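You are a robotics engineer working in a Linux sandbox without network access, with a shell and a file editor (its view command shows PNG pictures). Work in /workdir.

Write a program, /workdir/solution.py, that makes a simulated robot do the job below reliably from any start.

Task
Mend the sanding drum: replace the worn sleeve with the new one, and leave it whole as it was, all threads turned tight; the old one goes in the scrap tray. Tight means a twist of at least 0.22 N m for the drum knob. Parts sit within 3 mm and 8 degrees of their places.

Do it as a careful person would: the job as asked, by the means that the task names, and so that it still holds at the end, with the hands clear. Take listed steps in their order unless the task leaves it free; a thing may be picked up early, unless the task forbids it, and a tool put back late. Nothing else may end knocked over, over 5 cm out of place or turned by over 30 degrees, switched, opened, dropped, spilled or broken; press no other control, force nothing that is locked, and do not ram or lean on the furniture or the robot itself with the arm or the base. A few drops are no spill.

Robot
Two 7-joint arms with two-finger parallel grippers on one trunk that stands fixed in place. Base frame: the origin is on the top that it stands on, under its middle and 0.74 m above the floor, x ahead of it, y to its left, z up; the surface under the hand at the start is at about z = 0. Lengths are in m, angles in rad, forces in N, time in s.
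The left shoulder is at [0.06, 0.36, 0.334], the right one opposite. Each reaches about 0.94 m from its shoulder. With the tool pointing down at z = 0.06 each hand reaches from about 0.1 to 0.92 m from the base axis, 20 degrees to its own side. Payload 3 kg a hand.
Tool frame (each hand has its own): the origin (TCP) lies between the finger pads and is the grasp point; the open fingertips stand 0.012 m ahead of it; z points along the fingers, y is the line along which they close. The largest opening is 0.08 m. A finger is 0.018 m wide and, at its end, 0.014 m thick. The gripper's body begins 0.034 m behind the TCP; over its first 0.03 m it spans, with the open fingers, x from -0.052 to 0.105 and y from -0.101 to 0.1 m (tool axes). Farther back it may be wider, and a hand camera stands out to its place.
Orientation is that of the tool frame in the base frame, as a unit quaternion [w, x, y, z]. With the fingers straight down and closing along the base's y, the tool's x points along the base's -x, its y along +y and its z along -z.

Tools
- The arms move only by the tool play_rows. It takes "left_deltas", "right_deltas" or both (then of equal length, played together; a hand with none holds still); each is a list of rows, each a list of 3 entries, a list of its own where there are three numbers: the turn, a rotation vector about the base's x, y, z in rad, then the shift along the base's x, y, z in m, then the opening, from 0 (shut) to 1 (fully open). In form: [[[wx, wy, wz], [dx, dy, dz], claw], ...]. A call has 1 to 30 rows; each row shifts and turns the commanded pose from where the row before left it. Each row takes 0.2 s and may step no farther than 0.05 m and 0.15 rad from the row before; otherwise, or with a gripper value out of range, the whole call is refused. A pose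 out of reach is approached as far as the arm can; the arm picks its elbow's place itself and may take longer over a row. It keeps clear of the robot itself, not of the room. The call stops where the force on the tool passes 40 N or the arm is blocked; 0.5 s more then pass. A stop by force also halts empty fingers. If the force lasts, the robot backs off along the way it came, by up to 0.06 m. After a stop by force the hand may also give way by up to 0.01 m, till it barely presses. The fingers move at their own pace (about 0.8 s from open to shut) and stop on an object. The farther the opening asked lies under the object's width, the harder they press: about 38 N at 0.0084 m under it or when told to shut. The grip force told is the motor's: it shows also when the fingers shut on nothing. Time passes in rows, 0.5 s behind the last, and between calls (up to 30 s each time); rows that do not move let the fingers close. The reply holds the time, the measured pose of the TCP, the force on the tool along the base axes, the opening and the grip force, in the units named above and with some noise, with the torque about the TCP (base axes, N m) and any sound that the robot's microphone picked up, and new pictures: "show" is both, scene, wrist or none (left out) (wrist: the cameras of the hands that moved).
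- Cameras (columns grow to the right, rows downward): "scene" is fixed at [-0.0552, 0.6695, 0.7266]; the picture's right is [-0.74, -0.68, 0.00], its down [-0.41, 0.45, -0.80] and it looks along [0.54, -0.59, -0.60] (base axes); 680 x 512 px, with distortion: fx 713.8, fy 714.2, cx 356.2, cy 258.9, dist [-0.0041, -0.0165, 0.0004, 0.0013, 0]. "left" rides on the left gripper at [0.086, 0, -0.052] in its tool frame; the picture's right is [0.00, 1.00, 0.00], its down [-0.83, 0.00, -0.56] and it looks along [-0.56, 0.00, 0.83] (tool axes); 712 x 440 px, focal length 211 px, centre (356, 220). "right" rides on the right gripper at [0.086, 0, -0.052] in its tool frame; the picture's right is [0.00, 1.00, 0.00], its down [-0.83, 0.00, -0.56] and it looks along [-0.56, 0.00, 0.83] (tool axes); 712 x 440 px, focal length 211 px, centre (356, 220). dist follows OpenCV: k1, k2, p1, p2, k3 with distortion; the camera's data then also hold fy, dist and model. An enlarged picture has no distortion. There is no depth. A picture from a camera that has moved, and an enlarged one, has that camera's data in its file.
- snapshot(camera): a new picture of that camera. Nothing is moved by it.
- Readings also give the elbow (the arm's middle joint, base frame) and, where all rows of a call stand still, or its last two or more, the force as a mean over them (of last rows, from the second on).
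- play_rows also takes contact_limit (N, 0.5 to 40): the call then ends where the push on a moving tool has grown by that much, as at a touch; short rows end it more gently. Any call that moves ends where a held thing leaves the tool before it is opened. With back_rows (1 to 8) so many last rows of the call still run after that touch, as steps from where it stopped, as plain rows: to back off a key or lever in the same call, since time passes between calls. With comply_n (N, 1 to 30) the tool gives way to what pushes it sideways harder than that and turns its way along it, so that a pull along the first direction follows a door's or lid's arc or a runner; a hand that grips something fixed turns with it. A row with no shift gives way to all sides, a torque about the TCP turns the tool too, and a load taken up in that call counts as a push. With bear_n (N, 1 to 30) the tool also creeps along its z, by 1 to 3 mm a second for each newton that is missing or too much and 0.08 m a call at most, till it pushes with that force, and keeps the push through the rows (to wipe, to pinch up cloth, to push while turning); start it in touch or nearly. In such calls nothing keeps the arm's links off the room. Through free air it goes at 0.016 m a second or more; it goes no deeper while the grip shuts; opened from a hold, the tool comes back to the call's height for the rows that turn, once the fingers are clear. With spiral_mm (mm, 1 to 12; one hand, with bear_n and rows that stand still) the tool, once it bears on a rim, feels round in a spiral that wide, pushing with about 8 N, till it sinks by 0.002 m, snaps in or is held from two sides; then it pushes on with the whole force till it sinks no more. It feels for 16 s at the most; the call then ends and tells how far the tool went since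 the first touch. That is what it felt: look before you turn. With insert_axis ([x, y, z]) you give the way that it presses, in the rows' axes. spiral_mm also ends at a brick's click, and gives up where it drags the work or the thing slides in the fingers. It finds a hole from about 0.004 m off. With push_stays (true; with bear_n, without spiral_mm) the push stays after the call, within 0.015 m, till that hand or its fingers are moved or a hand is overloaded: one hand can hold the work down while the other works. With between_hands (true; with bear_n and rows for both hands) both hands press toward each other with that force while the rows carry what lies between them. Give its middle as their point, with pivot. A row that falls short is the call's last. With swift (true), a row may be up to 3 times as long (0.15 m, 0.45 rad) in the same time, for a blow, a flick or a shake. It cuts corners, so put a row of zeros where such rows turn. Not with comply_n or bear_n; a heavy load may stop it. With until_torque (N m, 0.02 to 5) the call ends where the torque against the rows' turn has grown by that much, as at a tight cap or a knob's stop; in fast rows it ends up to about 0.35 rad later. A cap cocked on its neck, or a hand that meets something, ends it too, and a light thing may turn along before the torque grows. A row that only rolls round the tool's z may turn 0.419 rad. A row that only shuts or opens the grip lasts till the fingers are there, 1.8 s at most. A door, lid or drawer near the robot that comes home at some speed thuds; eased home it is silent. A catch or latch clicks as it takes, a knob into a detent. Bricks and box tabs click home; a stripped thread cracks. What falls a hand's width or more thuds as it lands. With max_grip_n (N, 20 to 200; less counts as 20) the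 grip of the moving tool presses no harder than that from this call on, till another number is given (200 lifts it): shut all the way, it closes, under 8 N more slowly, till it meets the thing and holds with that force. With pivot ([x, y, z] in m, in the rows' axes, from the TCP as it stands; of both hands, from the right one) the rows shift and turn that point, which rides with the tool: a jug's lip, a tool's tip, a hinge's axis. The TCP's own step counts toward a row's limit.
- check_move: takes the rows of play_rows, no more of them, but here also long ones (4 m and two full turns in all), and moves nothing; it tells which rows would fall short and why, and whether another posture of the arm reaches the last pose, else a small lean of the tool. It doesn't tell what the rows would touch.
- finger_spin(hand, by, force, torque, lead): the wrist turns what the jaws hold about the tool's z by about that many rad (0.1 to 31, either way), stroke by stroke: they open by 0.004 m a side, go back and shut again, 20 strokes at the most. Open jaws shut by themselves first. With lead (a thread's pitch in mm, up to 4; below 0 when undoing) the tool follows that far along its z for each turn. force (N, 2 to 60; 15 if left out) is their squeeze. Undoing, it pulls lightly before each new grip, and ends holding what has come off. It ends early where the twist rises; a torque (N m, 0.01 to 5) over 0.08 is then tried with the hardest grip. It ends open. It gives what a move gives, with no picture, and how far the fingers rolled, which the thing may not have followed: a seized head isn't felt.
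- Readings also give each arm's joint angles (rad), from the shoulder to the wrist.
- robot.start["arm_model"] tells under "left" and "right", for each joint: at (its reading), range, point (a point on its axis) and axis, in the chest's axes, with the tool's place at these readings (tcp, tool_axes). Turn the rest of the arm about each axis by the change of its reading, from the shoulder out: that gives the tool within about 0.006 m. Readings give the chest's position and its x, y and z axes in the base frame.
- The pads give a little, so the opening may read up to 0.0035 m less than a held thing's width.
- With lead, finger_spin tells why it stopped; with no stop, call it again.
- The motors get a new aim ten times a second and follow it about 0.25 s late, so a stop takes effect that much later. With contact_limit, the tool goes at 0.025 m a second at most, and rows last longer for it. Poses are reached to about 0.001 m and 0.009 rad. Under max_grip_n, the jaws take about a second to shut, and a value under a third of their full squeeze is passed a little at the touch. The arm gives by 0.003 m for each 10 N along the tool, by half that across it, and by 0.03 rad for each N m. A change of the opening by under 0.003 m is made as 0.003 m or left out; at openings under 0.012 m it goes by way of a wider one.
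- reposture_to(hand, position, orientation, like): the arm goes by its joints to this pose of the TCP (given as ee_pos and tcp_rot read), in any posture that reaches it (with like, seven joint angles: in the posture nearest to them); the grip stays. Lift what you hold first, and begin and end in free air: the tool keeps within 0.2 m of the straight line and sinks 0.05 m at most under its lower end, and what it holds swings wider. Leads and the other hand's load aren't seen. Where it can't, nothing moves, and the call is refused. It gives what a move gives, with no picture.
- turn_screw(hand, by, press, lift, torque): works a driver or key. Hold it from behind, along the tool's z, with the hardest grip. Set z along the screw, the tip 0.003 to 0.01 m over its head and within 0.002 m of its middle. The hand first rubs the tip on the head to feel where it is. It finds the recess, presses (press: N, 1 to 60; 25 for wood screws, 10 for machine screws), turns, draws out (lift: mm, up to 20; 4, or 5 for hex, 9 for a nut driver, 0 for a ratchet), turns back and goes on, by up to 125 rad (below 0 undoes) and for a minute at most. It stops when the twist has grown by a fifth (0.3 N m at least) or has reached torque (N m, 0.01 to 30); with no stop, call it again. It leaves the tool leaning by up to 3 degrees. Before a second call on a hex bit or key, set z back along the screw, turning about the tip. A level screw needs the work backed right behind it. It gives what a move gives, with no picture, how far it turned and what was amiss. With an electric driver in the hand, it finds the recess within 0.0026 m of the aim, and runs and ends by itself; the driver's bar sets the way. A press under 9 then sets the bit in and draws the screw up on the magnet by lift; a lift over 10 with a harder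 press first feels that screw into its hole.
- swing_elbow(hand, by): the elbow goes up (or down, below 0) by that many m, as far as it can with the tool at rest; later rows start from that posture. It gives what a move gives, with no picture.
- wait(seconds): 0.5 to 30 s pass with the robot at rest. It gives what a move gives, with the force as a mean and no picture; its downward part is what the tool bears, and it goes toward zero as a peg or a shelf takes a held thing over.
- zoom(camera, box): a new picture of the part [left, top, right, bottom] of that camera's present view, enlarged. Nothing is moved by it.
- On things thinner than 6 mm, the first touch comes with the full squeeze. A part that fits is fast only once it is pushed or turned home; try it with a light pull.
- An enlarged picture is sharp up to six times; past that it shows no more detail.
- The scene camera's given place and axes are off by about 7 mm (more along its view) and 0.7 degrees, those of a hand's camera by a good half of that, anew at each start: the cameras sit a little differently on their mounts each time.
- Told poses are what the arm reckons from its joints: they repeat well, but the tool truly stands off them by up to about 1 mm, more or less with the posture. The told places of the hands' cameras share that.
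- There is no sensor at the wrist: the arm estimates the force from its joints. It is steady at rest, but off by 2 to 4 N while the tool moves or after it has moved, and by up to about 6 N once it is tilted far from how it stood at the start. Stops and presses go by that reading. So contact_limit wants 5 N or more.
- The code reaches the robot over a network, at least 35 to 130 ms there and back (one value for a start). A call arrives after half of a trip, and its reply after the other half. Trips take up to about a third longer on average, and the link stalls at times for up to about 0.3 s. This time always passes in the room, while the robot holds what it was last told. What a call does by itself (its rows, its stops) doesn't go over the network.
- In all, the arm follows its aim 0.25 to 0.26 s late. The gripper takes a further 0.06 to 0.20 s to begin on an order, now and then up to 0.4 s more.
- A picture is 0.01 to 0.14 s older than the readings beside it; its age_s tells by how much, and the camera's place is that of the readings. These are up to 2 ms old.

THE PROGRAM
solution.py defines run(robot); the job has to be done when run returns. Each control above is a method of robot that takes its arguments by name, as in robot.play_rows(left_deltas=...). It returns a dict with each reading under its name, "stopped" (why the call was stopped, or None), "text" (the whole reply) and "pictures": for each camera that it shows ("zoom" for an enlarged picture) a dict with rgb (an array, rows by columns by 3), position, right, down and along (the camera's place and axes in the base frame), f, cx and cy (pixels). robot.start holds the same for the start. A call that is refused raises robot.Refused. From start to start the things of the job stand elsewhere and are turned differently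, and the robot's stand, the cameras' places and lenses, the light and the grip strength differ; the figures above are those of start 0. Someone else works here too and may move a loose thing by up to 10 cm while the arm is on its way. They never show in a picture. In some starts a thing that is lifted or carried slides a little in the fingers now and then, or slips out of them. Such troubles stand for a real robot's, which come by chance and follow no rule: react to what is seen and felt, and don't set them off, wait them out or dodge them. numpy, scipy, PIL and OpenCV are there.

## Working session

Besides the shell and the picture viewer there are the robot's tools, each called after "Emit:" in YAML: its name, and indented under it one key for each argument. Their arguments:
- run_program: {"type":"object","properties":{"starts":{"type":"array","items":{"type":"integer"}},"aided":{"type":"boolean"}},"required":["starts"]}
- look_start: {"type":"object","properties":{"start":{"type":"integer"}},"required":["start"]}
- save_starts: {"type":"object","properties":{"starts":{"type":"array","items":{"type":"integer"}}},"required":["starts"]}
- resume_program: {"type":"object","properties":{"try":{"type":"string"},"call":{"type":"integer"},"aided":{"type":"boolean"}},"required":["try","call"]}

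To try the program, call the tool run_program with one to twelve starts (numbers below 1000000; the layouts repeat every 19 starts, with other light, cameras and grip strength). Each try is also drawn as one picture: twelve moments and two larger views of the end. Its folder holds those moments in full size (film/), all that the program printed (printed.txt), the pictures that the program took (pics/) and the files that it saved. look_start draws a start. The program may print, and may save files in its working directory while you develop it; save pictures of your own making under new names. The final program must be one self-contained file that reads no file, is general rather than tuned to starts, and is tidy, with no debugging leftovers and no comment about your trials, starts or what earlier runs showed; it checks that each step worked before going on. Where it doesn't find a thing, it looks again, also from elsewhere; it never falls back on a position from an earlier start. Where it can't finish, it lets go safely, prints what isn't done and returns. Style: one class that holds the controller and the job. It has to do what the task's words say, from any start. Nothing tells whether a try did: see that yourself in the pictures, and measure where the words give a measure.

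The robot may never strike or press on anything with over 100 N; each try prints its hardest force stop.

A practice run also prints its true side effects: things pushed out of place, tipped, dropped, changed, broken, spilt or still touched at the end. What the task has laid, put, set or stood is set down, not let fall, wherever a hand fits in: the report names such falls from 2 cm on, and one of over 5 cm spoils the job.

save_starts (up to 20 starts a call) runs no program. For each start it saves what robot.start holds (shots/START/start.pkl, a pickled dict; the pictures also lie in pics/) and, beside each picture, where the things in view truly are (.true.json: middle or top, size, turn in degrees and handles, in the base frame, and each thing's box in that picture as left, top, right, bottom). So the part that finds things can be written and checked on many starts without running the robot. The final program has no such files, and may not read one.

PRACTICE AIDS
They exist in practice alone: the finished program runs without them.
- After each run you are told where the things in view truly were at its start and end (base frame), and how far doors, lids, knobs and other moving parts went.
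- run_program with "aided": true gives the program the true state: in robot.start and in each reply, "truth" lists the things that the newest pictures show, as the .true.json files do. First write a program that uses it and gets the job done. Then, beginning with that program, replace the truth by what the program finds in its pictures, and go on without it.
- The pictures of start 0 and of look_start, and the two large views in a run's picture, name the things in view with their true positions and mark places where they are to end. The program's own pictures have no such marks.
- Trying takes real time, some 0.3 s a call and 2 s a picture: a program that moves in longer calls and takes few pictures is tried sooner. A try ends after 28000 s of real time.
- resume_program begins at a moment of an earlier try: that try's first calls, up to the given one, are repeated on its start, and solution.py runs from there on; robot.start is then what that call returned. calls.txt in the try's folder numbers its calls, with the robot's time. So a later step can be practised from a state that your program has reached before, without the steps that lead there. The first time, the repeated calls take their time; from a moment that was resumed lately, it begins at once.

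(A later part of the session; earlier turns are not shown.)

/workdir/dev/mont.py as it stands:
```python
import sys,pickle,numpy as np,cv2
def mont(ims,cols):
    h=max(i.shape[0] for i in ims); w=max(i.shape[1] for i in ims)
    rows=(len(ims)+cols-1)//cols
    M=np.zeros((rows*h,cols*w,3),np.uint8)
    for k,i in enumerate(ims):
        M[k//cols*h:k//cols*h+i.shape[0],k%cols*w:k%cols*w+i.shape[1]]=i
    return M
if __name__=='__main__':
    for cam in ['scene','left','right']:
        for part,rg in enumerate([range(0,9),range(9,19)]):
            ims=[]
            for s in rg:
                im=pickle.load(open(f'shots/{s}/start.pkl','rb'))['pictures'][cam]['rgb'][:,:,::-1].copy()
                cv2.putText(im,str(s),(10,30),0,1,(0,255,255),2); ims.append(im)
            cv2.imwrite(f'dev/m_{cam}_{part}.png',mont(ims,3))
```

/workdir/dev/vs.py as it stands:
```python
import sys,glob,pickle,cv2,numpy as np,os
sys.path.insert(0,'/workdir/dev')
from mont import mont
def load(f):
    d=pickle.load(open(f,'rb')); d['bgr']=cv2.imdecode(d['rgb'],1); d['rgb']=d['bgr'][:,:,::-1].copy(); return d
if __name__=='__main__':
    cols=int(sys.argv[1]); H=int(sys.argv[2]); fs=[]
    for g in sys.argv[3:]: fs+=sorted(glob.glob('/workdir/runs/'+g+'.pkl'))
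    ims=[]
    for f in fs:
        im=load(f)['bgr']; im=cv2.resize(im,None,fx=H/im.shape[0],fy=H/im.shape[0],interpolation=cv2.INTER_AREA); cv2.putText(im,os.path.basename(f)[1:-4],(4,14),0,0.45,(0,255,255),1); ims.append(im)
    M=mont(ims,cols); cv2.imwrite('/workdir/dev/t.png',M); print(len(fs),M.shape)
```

View /workdir/start0/pics/000_scene.png

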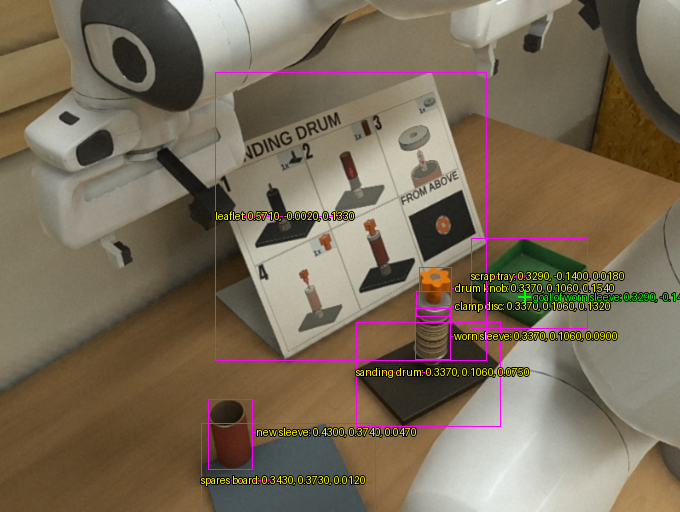

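```bash
cd /workdir && python3 dev/vs.py 3 330 '015_start8/v*survey*' '015_start0/v*survey*' '015_start10/v*survey*' '015_start5/v*survey*' '015_start9/v*lost*' '015_start7/v*survey*'; cat dev/col.py | head -50; cat shots/0/pics/000_scene.true.json | head -c 2500
```

```text
12 (1320, 1602, 3)
import pickle,json,glob,numpy as np,cv2,os,sys
sys.path.insert(0,'dev'); from vs import load
def proj(c,P):
    d=np.atleast_2d(P)-c['position']; z=d@np.array(c['along']); return np.c_[c['cx']+c['f']*(d@np.array(c['right']))/z,c['cy']+c['f']*(d@np.array(c['down']))/z]
def feat(rgb):
    l=np.log(cv2.GaussianBlur(rgb.astype(np.float32),(0,0),0.7)+8); return np.dstack([l[...,0]-l[...,1],l[...,2]-l[...,1],l[...,1]])
def samp(F,c,P):
    uv=proj(c,P).round().astype(int); ok=(uv[:,0]>=0)&(uv[:,0]<F.shape[1])&(uv[:,1]>=0)&(uv[:,1]<(260 if c['f']<212 else F.shape[0])); return F[uv[ok,1],uv[ok,0]]
rng=np.random.default_rng(0)
def pts(t,c):
    n=t['name']; C=np.array(t['centre']); a=rng.uniform(0,6.28,60); e=np.array(c['position'])-C; ae=np.arctan2(e[1],e[0])
    y=np.radians(t['yaw']); R=np.array([[np.cos(y),-np.sin(y),0],[np.sin(y),np.cos(y),0],[0,0,1]]); u=rng.uniform(-1,1,(60,3))
    if t['tilt']>10 and n!='leaflet': return
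    if n=='drum knob': return C+np.c_[0.011*np.cos(a),0.011*np.sin(a),0*a+0.0185]
    if n=='clamp disc' and c['f']>212 and 'knob' not in c['tag'] and 'cal' not in c['tag']: return C+np.c_[0.015*np.cos(a),0.015*np.sin(a),0*a+0.004]
    if 'sleeve' in n and np.hypot(*e[:2])>0.06: b=ae+u[:,0]*0.8; return C+np.c_[0.0215*np.cos(b),0.0215*np.sin(b),u[:,1]*0.025]
    if c['f']>212: return
    if n=='scrap tray': return C+(u*[0.05,0.04,0])@R.T
    if n=='spares board': return C+(u*[0.06,0.06,0])@R.T
    if n=='sanding drum': u[:,0]=np.sign(u[:,0])*0.065; return C*[1,1,0]+(u*[1,0.04,0]+[0,0,0.012])@R.T
    if n=='leaflet': return C*[1,1,0]+(u*[0.19,0,0]+[0,-0.09,0.006])@R.T
S={}; W=[]
def wood(F,c):
    g=np.array(np.meshgrid(np.linspace(0.17,0.45,30),np.linspace(-0.4,0.45,60),[0])).reshape(3,-1).T; v=samp(F,c,g); return np.median(v,0),v
def add(F,c,T,w):
    for t in T:
        if 'centre' not in t: continue
        P=pts(t,c)
        if P is not None: S.setdefault(t['name'],[]).append(samp(F,c,P)-w)
for d in glob.glob('shots/*'):
    st=pickle.load(open(d+'/start.pkl','rb'))
    for h in ('left','right'):
        c=st['pictures'][h]; F=feat(c['rgb']); w,v=wood(F,c); W.append(w); S.setdefault('all',[]).append(v[::10]-w)
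        add(F,c,json.load(open(glob.glob(d+f'/pics/*{h}*.true.json')[0]))['things'],w)
for d in glob.glob('runs/015*')+['runs/014_start3']:
    w={}
    for f in sorted(glob.glob(d+'/v*.pkl')):
        c=load(f); F=feat(c['rgb'])
        if c['tag']=='survey': w[c['hand']]=wood(F,c)[0]
        if c['hand'] in w and c['truth']: add(F,c,[t for t in c['truth'] if c['f']<212 or (t['name'][-5:].strip()+t['name'][0]) in c['tag']],w[c['hand']])
print(np.percentile(W,[0,10,50,90,100],axis=0).round(2))
cols={'all':(200,200,200),'drum knob':(0,140,255),'clamp disc':(255,0,255),'new sleeve':(0,0,200),'worn sleeve':(0,200,200),'scrap tray':(0,160,0),'spares board':(255,80,0),'sanding drum':(0,0,0),'leaflet':(200,200,0)}
I=np.full((800,1600,3),255,np.uint8)
for n,col in cols.items():
    v=np.vstack(S[n]); print(n,len(v),np.percentile(v,[5,25,50,75,95],axis=0).round(2).T.tolist())
    for p in v[rng.integers(0,len(v),3000)]:
        cv2.circle(I,(int(400+p[0]*330),int(400-p[1]*330)),1,col,-1); cv2.circle(I,(int(1200+p[1]*330),int(300-p[2]*220)),1,col,-1)
cv2.imwrite('dev/t.png',I)
{"time_s": 0.0, "things": [{"name": "sanding drum", "centre": [0.337, 0.106, 0.075], "size": [0.17, 0.11, 0.15], "yaw": -105.0, "tilt": 0, "foot_top_z": [0.0, 0.15], "box": [356, 322, 500, 426]}, {"name": "new sleeve", "centre": [0.43, 0.374, 0.047], "size": [0.043, 0.043, 0.076], "yaw": -113.0, "tilt": 0, "foot_top_z": [0.009, 0.085], "box": [208, 399, 252, 469]}, {"name": "clamp disc", "centre": [0.337, 0.106, 0.132], "size": [0.044, 0.044, 0.008], "yaw": -105.0, "tilt": 0, "foot_top_z": [0.128, 0.136], "box": [416, 291, 451, 316]}, {"name": "drum knob", "centre": [0.337, 0.106, 0.154], "size": [0.039, 0.037, 0.037], "yaw": -105.0, "tilt": 0, "foot_top_z": [0.136, 0.173], "box": [419, 267, 451, 305]}, {"name":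 "worn sleeve", "centre": [0.337, 0.106, 0.09], "size": [0.043, 0.043, 0.076], "yaw": -105.0, "tilt": 0, "foot_top_z": [0.052, 0.128], "box": [415, 308, 450, 359]}, {"name": "scrap tray", "top": [0.329, -0.14, 0.004], "size": [0.14, 0.11], "yaw": 90.0}, {"name": "spares board", "centre": [0.343, 0.373, 0.012], "size": [0.16, 0.16, 0.024], "yaw": -116.0, "tilt": 0, "foot_top_z": [0.0, 0.024], "box": [201, 423, 375, 532]}, {"name": "leaflet", "centre": [0.571, -0.002, 0.133], "size": [0.42, 0.193, 0.265], "yaw": -98.0, "tilt": 0, "foot_top_z": [0.0, 0.265], "box": [215, 72, 486, 360]}, {"name": "scrap tray", "centre": [0.329, -0.14, 0.018], "size": [0.15, 0.12, 0.035], "yaw": -90.0, "tilt": 0, "foot_top_z": [0.0, 0.035], "box": [471, 238, 587, 328]}]}
```

View /workdir/dev/t.png

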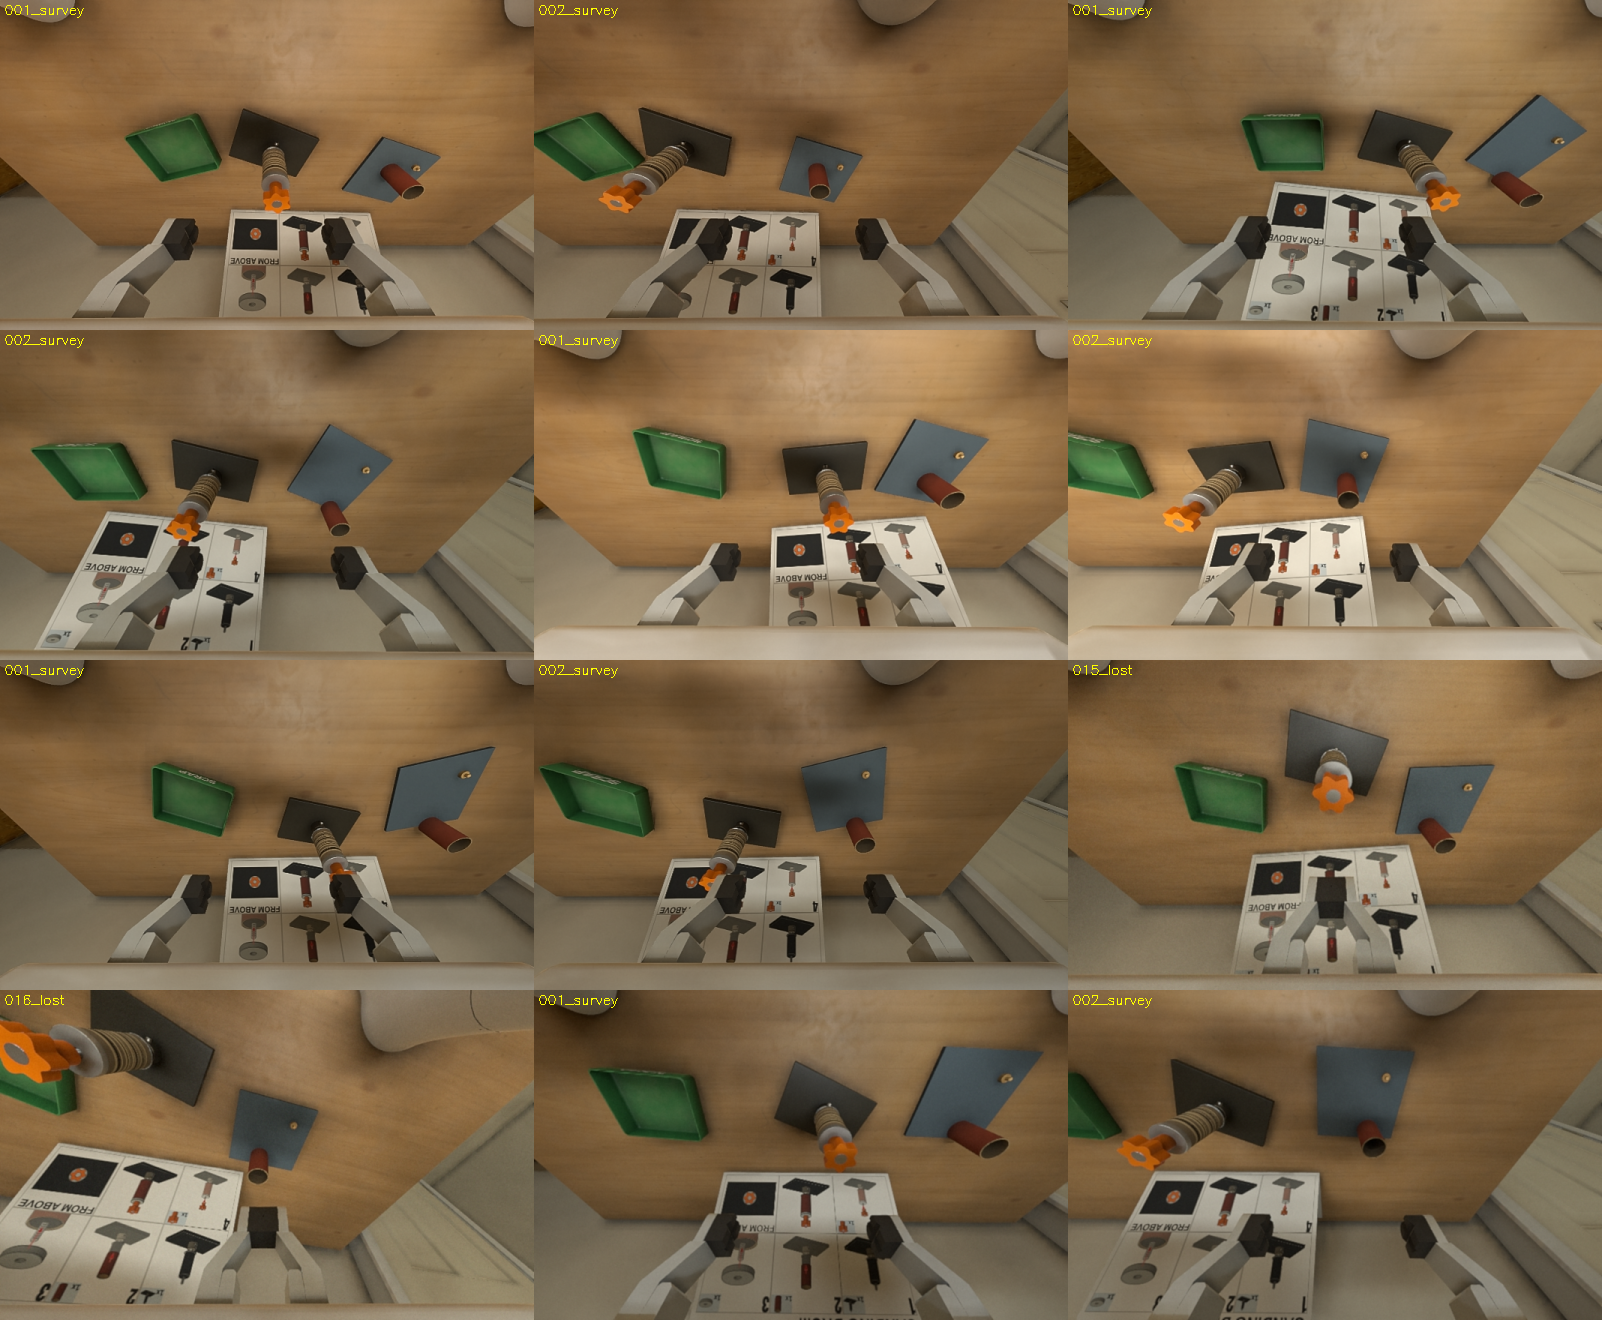

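```bash
cd /workdir && cat > dev/lay.py <<'EOF'
import json,glob,pickle,numpy as np
def layout(s):
    T={}
    for f in sorted(glob.glob(f'/workdir/shots/{s}/pics/*.true.json')):
        for t in json.load(open(f))['things']:
            if 'centre' in t: T[t['name']]=t
    return T
if __name__=='__main__':
    for s in list(range(19)):
        T=layout(s); o=f'{s:2d} '
        for n in ('sanding drum','scrap tray','spares board','new sleeve','leaflet'):
            t=T.get(n); o+= (f"{n[:5]} {t['centre'][0]:.2f},{t['centre'][1]:+.2f} {t['yaw']:+4.0f}"+(f" z{t['centre'][2]:.3f} t{t['tilt']:.0f}" if n=='new sleeve' else '')+' | ') if t else ' --- | '
        print(o)
    st=pickle.load(open('/workdir/shots/0/start.pkl','rb')); m=st['arm_model']['right']
    for k,v in m.items(): print(k,np.round(v,3).tolist())
    print([ (np.round(pickle.load(open(f'/workdir/shots/{s}/start.pkl','rb'))['arm_model']['right']['point'][0],3).tolist(),pickle.load(open(f'/workdir/shots/{s}/start.pkl','rb'))['chest position']) for s in (0,1,2,1003)])
    print([ (pickle.load(open(f'/workdir/shots/{s}/start.pkl','rb'))['left_ee_pos'],pickle.load(open(f'/workdir/shots/{s}/start.pkl','rb'))['right_ee_pos']) for s in range(0,19,2)])
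EOF
python3 dev/lay.py; cat runs/015_start8/log.txt | cut -c1-260 | sed -n '30,42p'
```

```text
 0 sandi 0.34,+0.11 -105 | scrap 0.33,-0.14  -90 | spare 0.34,+0.37 -116 | new s 0.43,+0.37 -113 z0.047 t0 | leafl 0.57,-0.00  -98 | 
 1 sandi 0.31,-0.01  -76 | scrap 0.30,-0.30 -107 |  --- | new s 0.33,+0.24  +69 z0.047 t0 | leafl 0.54,+0.08  -99 | 
 2 sandi 0.26,-0.01 -113 | scrap 0.32,-0.25  -83 | spare 0.28,+0.22  -83 | new s 0.43,+0.17  -87 z0.021 t90 | leafl 0.55,-0.09  -88 | 
 3 sandi 0.33,+0.02 -111 | scrap 0.34,-0.24  -92 |  --- | new s 0.29,+0.26 -169 z0.047 t0 | leafl 0.56,+0.04  -84 | 
 4 sandi 0.27,+0.14 -139 | scrap 0.35,-0.14 -112 | spare 0.33,+0.36  -80 | new s 0.37,+0.20  +34 z0.021 t90 | leafl 0.57,+0.02  -86 | 
 5 sandi 0.39,+0.08 -102 | scrap 0.32,-0.20 -111 | spare 0.31,+0.32  -76 | new s 0.39,+0.35 +150 z0.047 t0 | leafl 0.60,+0.06  -89 | 
 6 sandi 0.27,-0.04 -135 | scrap 0.35,-0.36  -96 | spare 0.34,+0.21  -82 | new s 0.48,+0.25  +98 z0.021 t90 | leafl 0.60,-0.20  -87 | 
 7 sandi 0.27,+0.00 -114 | scrap 0.27,-0.32  -95 | spare 0.25,+0.26  -92 | new s 0.31,+0.28 -149 z0.047 t0 | leafl 0.54,-0.03  -90 | 
 8 sandi 0.34,-0.02 -111 | scrap 0.34,-0.23  -74 | spare 0.41,+0.27 -107 | new s 0.40,+0.27 -118 z0.047 t0 | leafl 0.65,+0.07  -92 | 
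 9 sandi 0.24,+0.00 -104 | scrap 0.33,-0.22 -103 | spare 0.34,+0.23  -88 | new s 0.39,+0.22   -7 z0.047 t0 | leafl 0.57,-0.00  -85 | 
10 sandi 0.32,+0.01  -85 | scrap 0.30,-0.28 -104 | spare 0.31,+0.23 -103 | new s 0.34,+0.25  +28 z0.047 t0 | leafl 0.57,+0.10  -84 | 
11 sandi 0.37,-0.08  -58 | scrap 0.30,-0.31 -102 | spare 0.30,+0.24 -111 | new s 0.37,+0.09 -157 z0.021 t90 | leafl 0.60,-0.01  -90 | 
12 sandi 0.23,+0.04  -73 | scrap 0.33,-0.23  -77 | spare 0.30,+0.28  -96 | new s 0.34,+0.09 -127 z0.021 t90 | leafl 0.54,+0.07  -92 | 
13 sandi 0.30,+0.02  -25 | scrap 0.31,-0.23 -126 | spare 0.34,+0.29  -98 | new s 0.35,+0.24 -120 z0.047 t0 | leafl 0.57,+0.06  -84 | 
14 sandi 0.33,-0.02  -74 |  --- | spare 0.34,+0.28  -86 | new s 0.33,+0.23 -171 z0.047 t0 | leafl 0.61,+0.04  -87 | 
15 sandi 0.33,+0.01 -121 | scrap 0.33,-0.22 -104 | spare 0.31,+0.27  -91 | new s 0.32,+0.21  +20 z0.047 t0 | leafl 0.58,+0.08  -88 | 
16 sandi 0.25,+0.10 -116 | scrap 0.37,-0.21  -99 | spare 0.33,+0.31  -85 | new s 0.33,+0.30 -174 z0.047 t0 | leafl 0.59,+0.18  -76 | 
17 sandi 0.36,+0.03  -55 | scrap 0.35,-0.24  -68 | spare 0.30,+0.27  -77 | new s 0.32,+0.22 -171 z0.047 t0 | leafl 0.60,+0.05  -89 | 
18 sandi 0.42,+0.06  -65 | scrap 0.37,-0.17  -77 | spare 0.35,+0.32  -88 | new s 0.36,+0.17 -176 z0.021 t90 | leafl 0.64,+0.12  -94 | 
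at [0.678, -0.375, 0.192, 2.222, 0.072, 1.29, 0.837]
range [[-2.862, 2.862], [-1.728, 1.728], [-2.862, 2.862], [0.105, 3.037], [-2.862, 2.862], [-0.576, 3.124], [-3.648, 2.077]]
point [[0.06, -0.36, 0.0], [0.06, -0.36, 0.0], [-0.03, -0.433, 0.294], [0.019, -0.373, 0.324], [0.277, -0.078, 0.296], [0.277, -0.078, 0.296], [0.336, -0.013, 0.189]]
axis [[0.0, 0.0, 1.0], [-0.627, 0.779, 0.0], [-0.285, -0.23, 0.93], [-0.754, 0.653, -0.07], [0.644, 0.713, -0.278], [-0.742, 0.67, -0.0], [-0.0, -0.001, -1.0]]
42.0 play_rows right [0.3672, 0.059, 0.2224] w0.0801 F[0.0, 0.1, -0.4] q[0.819, 0.066, 0.12, 2.293, -0.012, 0.785, -0.243] []
42.8 play_rows right [0.3677, 0.0585, 0.2227] w0.0801 F[0.2, 0.0, -0.3] q[0.817, 0.065, 0.119, 2.295, -0.009, 0.784, -0.246] []
45.4 reposture_to right [0.2536, -0.0462, 0.2524] w0.0801 F[0.5, -0.6, 0.4] q[1.035, -0.442, -0.019, 2.745, -0.01, 0.833, -1.464] []
46.2 play_rows right [0.2538, -0.0461, 0.2524] w0.0801 F[0.4, -0.6, 0.4] q[1.035, -0.442, -0.017, 2.745, -0.01, 0.834, -1.463] []
47.7 play_rows right [0.3363, -0.0207, 0.2132] w0.0801 F[-0.4, -0.3, -0.1] q[0.981, -0.141, -0.096, 2.576, -0.017, 0.707, -1.588] []
48.5 play_rows right [0.3361, -0.0209, 0.213] w0.0801 F[-0.3, -0.4, -0.1] q[0.981, -0.143, -0.094, 2.578, -0.019, 0.702, -1.587] []
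50.0 play_rows right [0.3361, -0.0208, 0.213] w0.0699 F[-0.3, -0.3, 0.0] q[0.981, -0.143, -0.094, 2.578, -0.019, 0.702, -1.587] []
51.0 play_rows right [0.3359, -0.0213, 0.2606] w0.0699 F[-0.1, -0.3, -0.7] q[0.974, -0.237, -0.086, 2.534, -0.026, 0.84, -1.581] []
53.6 reposture_to right [0.3668, 0.0591, 0.2627] w0.0699 F[-0.7, -1.2, 0.0] q[0.899, 0.0, 0.04, 2.258, -0.003, 0.883, -0.262] []
54.4 play_rows right [0.3666, 0.0592, 0.2632] w0.0699 F[0.1, -1.0, 0.0] q[0.899, 0.0, 0.04, 2.258, -0.005, 0.883, -0.262] []
55.9 play_rows right [0.3356, -0.0217, 0.2355] w0.0699 F[0.0, 0.6, 1.1] q[0.866, -0.192, 0.023, 2.56, 0.002, 0.77, -0.319] []
58.3 play_rows right [0.3359, -0.0212, 0.1654] w0.0699 F[-0.8, -0.2, 0.9] q[0.857, -0.028, 0.031, 2.604, -0.005, 0.567, -0.312] []
59.1 play_rows right [0.3359, -0.021, 0.1666] w0.0699 F[0.1, -0.6, 0.3] q[0.857, -0.031, 0.03, 2.602, 0.012, 0.572, -0.328] []Traceback (most recent call last):
  File "/workdir/dev/lay.py", line 15, in <module>
    for k,v in m.items(): print(k,np.round(v,3).tolist())
                                  ~~~~~~~~^^^^^
    return _wrapfunc(a, 'round', decimals=decimals, out=out)
    return _wrapit(obj, method, *args, **kwds)
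    result = getattr(arr, method)(*args, **kwds)
numpy._core._exceptions._UFuncOutputCastingError: Cannot cast ufunc 'multiply' output from dtype('float64') to dtype('bool') with casting rule 'same_kind'
```

```bash
cd /workdir && python3 - <<'EOF'
import pickle,numpy as np
st=pickle.load(open('/workdir/shots/0/start.pkl','rb'))
for h in ('left','right'):
    m=st['arm_model'][h]
    for k,v in m.items():
        if k not in('range',): print(h,k,v)
for s in (0,1,2,3,4,5,6,1003,1010):
    st=pickle.load(open(f'/workdir/shots/{s}/start.pkl','rb')); print(s,st['arm_model']['right']['point'][0],st['chest position'],st['left_ee_pos'],st['right_ee_pos'],st['left_joint angles'][2],st['right_joint angles'][2])
print(st['pictures']['left'].keys(), st['pictures']['scene'].keys())
EOF
ls runs/015_start8/film runs/015_start8 | head -40
```

```text
left at [-0.0754, -0.44314, 0.00628, 2.51624, 0.00279, 1.06884, -0.07156]
left point [[0.06, 0.36, 0.0], [0.06, 0.36, 0.0], [-0.0751, 0.3498, 0.2855], [-0.0007, 0.3549, 0.3209], [0.3746, 0.3814, 0.2083], [0.3746, 0.3814, 0.2083], [0.4623, 0.3877, 0.1012]]
left axis [[0.0, 0.0, -1.0], [-0.0753, 0.9972, 0.0], [0.4275, 0.0323, -0.9034], [-0.0696, 0.9976, 0.0027], [-0.8742, -0.0623, 0.4815], [-0.071, 0.9975, 0.0002], [0.0005, -0.0002, 1.0]]
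left slides [False, False, False, False, False, False, False]
left tcp [0.4623, 0.3877, 0.0012]
left tool_axes [[-1.0, 0.0004, 0.0005], [0.0004, 1.0, 0.0002], [-0.0005, 0.0002, -1.0]]
right at [0.67789, -0.3749, 0.19199, 2.22215, 0.07226, 1.28962, 0.83654]
right point [[0.06, -0.36, 0.0], [0.06, -0.36, 0.0], [-0.0301, -0.4326, 0.2941], [0.0187, -0.373, 0.3237], [0.2767, -0.0782, 0.2959], [0.2767, -0.0782, 0.2959], [0.3357, -0.013, 0.1889]]
right axis [[0.0, 0.0, 1.0], [-0.6271, 0.7789, 0.0], [-0.2852, -0.2296, 0.9305], [-0.7539, 0.6532, -0.0699], [0.6436, 0.713, -0.2782], [-0.7424, 0.6699, -0.0005], [-0.0002, -0.0009, -1.0]]
right slides [False, False, False, False, False, False, False]
right tcp [0.3356, -0.0131, 0.0889]
right tool_axes [[-1.0, -0.0002, 0.0002], [-0.0002, 1.0, -0.0009], [-0.0002, -0.0009, -1.0]]
0 [0.06, -0.36, 0.0] [0.0, 0.0, 0.3341] [0.4623, 0.3878, 0.3351] [0.3357, -0.0133, 0.4227] 0.007 0.192
1 [0.06, -0.36, 0.0] [0.0, 0.0001, 0.3338] [0.3216, 0.0963, 0.4282] [0.2992, -0.1528, 0.4273] 0.147 0.113
2 [0.06, -0.36, 0.0] [-0.0, -0.0, 0.3339] [0.3144, 0.1182, 0.398] [0.3145, -0.118, 0.3453] 0.119 0.117
3 [0.06, -0.36, 0.0] [-0.0001, -0.0001, 0.334] [0.5756, 0.3298, 0.3735] [0.3157, -0.1141, 0.379] -0.04 0.11
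4 [0.06, -0.36, 0.0] [0.0001, -0.0, 0.334] [0.4138, 0.4494, 0.3911] [0.3352, -0.0201, 0.3627] -0.045 0.182
5 [0.06, -0.36, 0.0] [0.0, 0.0001, 0.3339] [0.3417, 0.2277, 0.3856] [0.3342, -0.0354, 0.3664] 0.15 0.175
6 [0.06, -0.36, 0.0] [-0.0001, -0.0002, 0.3338] [0.3935, 0.1168, 0.3784] [0.4143, -0.2537, 0.3324] -0.325 0.602
1003 [0.06, -0.36, 0.0] [-0.0, 0.0001, 0.334] [0.3158, 0.1153, 0.3233] [0.3035, -0.1445, 0.4116] 0.138 0.11
1010 [0.06, -0.36, 0.0] [-0.0001, -0.0001, 0.3338] [0.3072, 0.1355, 0.3949] [0.3109, -0.1266, 0.3805] 0.127 0.113
dict_keys(['position', 'right', 'down', 'along', 'f', 'cx', 'cy', 'age_s', 'rgb']) dict_keys(['position', 'right', 'down', 'along', 'f', 'cx', 'cy', 'fy', 'dist', 'model', 'age_s', 'rgb'])
runs/015_start8:
cal.pk
calls.txt
film
film.png
log.txt
pics
printed.txt
solution.py
v001_survey.pkl
v002_survey.pkl
v003_cal.pkl
v004_cal.pkl
v005_cal.pkl
v006_cal.pkl
v007_cal.pkl
v008_cal.pkl
v009_wide.pkl
v010_top_knobd.pkl
v011_hover_knobd.pkl
v012_at_knobd.pkl
v013_held_knobd.pkl
v014_held_knobd.pkl
v015_held_knobd.pkl
v016_held_knobd.pkl
v017_left_knobd.pkl
v018_wide.pkl
v019_top_discc.pkl
v020_hover_discc.pkl
v021_at_discc.pkl
v022_held_discc.pkl
v023_held_discc.pkl
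v024_held_discc.pkl
v025_left_discc.pkl
v026_wide.pkl
v027_top_leevew.pkl
v028_hover_leevew.pkl
v029_at_leevew.pkl
v030_held_leevew.pkl
v031_held_leevew.pkl
```

```bash
cd /workdir && cat runs/015*/log.txt | grep -o "\['.*" | sed 's/[0-9]\+\.\?[0-9]*/N/g' | cut -c1-330 | sort | uniq -c | sort -rn | head -16; python3 dev/vs.py 4 300 '015_start8/v*hover_leeven*' '015_start8/v*drumtop_*' '015_start8/v*left_discc*' '015_start8/v*left_leeve*' '015_start8/v*at_discc*' '015_start8/v*left_knobd*'
```

```text
    197 ['head pan, tilt: [-N, N]']
     10 ['right hand out of reach, approached as far as the arm can: row N (row N: the arm is stretched; short by N m and N rad)']
     10 ['fingers rolled: -N', 'strokes: N']
      5 ['head pan, tilt: [-N, N]', "stopped in row N (right hand): the force on the tool changed by as much as was asked; the commanded pose now lies on the row's line, as far along as the tool got"]
      5 ['fingers rolled: -N', 'strokes: N', 'stopped: it has come off its thread and is still held']
      4 ['fingers rolled: N', 'strokes: N']
      2 ['left hand out of reach, approached as far as the arm can: row N (row N: the arm would meet the other arm; short by N m and N rad)', 'head pan, tilt: [-N, N]']
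      2 ['head pan, tilt: [-N, N]', 'fingers rolled: N', 'strokes: N']
      2 ['head pan, tilt: [-N, N]', 'fingers rolled: -N', 'strokes: N']
      2 ['fingers rolled: N', 'strokes: N', 'stopped: the twist at the wrist rose to the torque asked for']
      1 ['stopped in row N (right hand): the held thing left the tool; the commanded pose is now the measured one']
      1 ['head pan, tilt: [-N, N]', 'fingers rolled: N', 'strokes: N', 'stopped: the twist at the wrist rose to the torque asked for']
      1 ['head pan, tilt: [-N, N]', 'fingers rolled: -N', 'strokes: N', 'stopped: it has come off its thread and is still held']
      1 ['head pan, tilt: [-N, N]', "stopped in row N (left hand): the force on the tool changed by as much as was asked; the commanded pose now lies on the row's line, as far along as the tool got"]
12 (900, 1940, 3)
```

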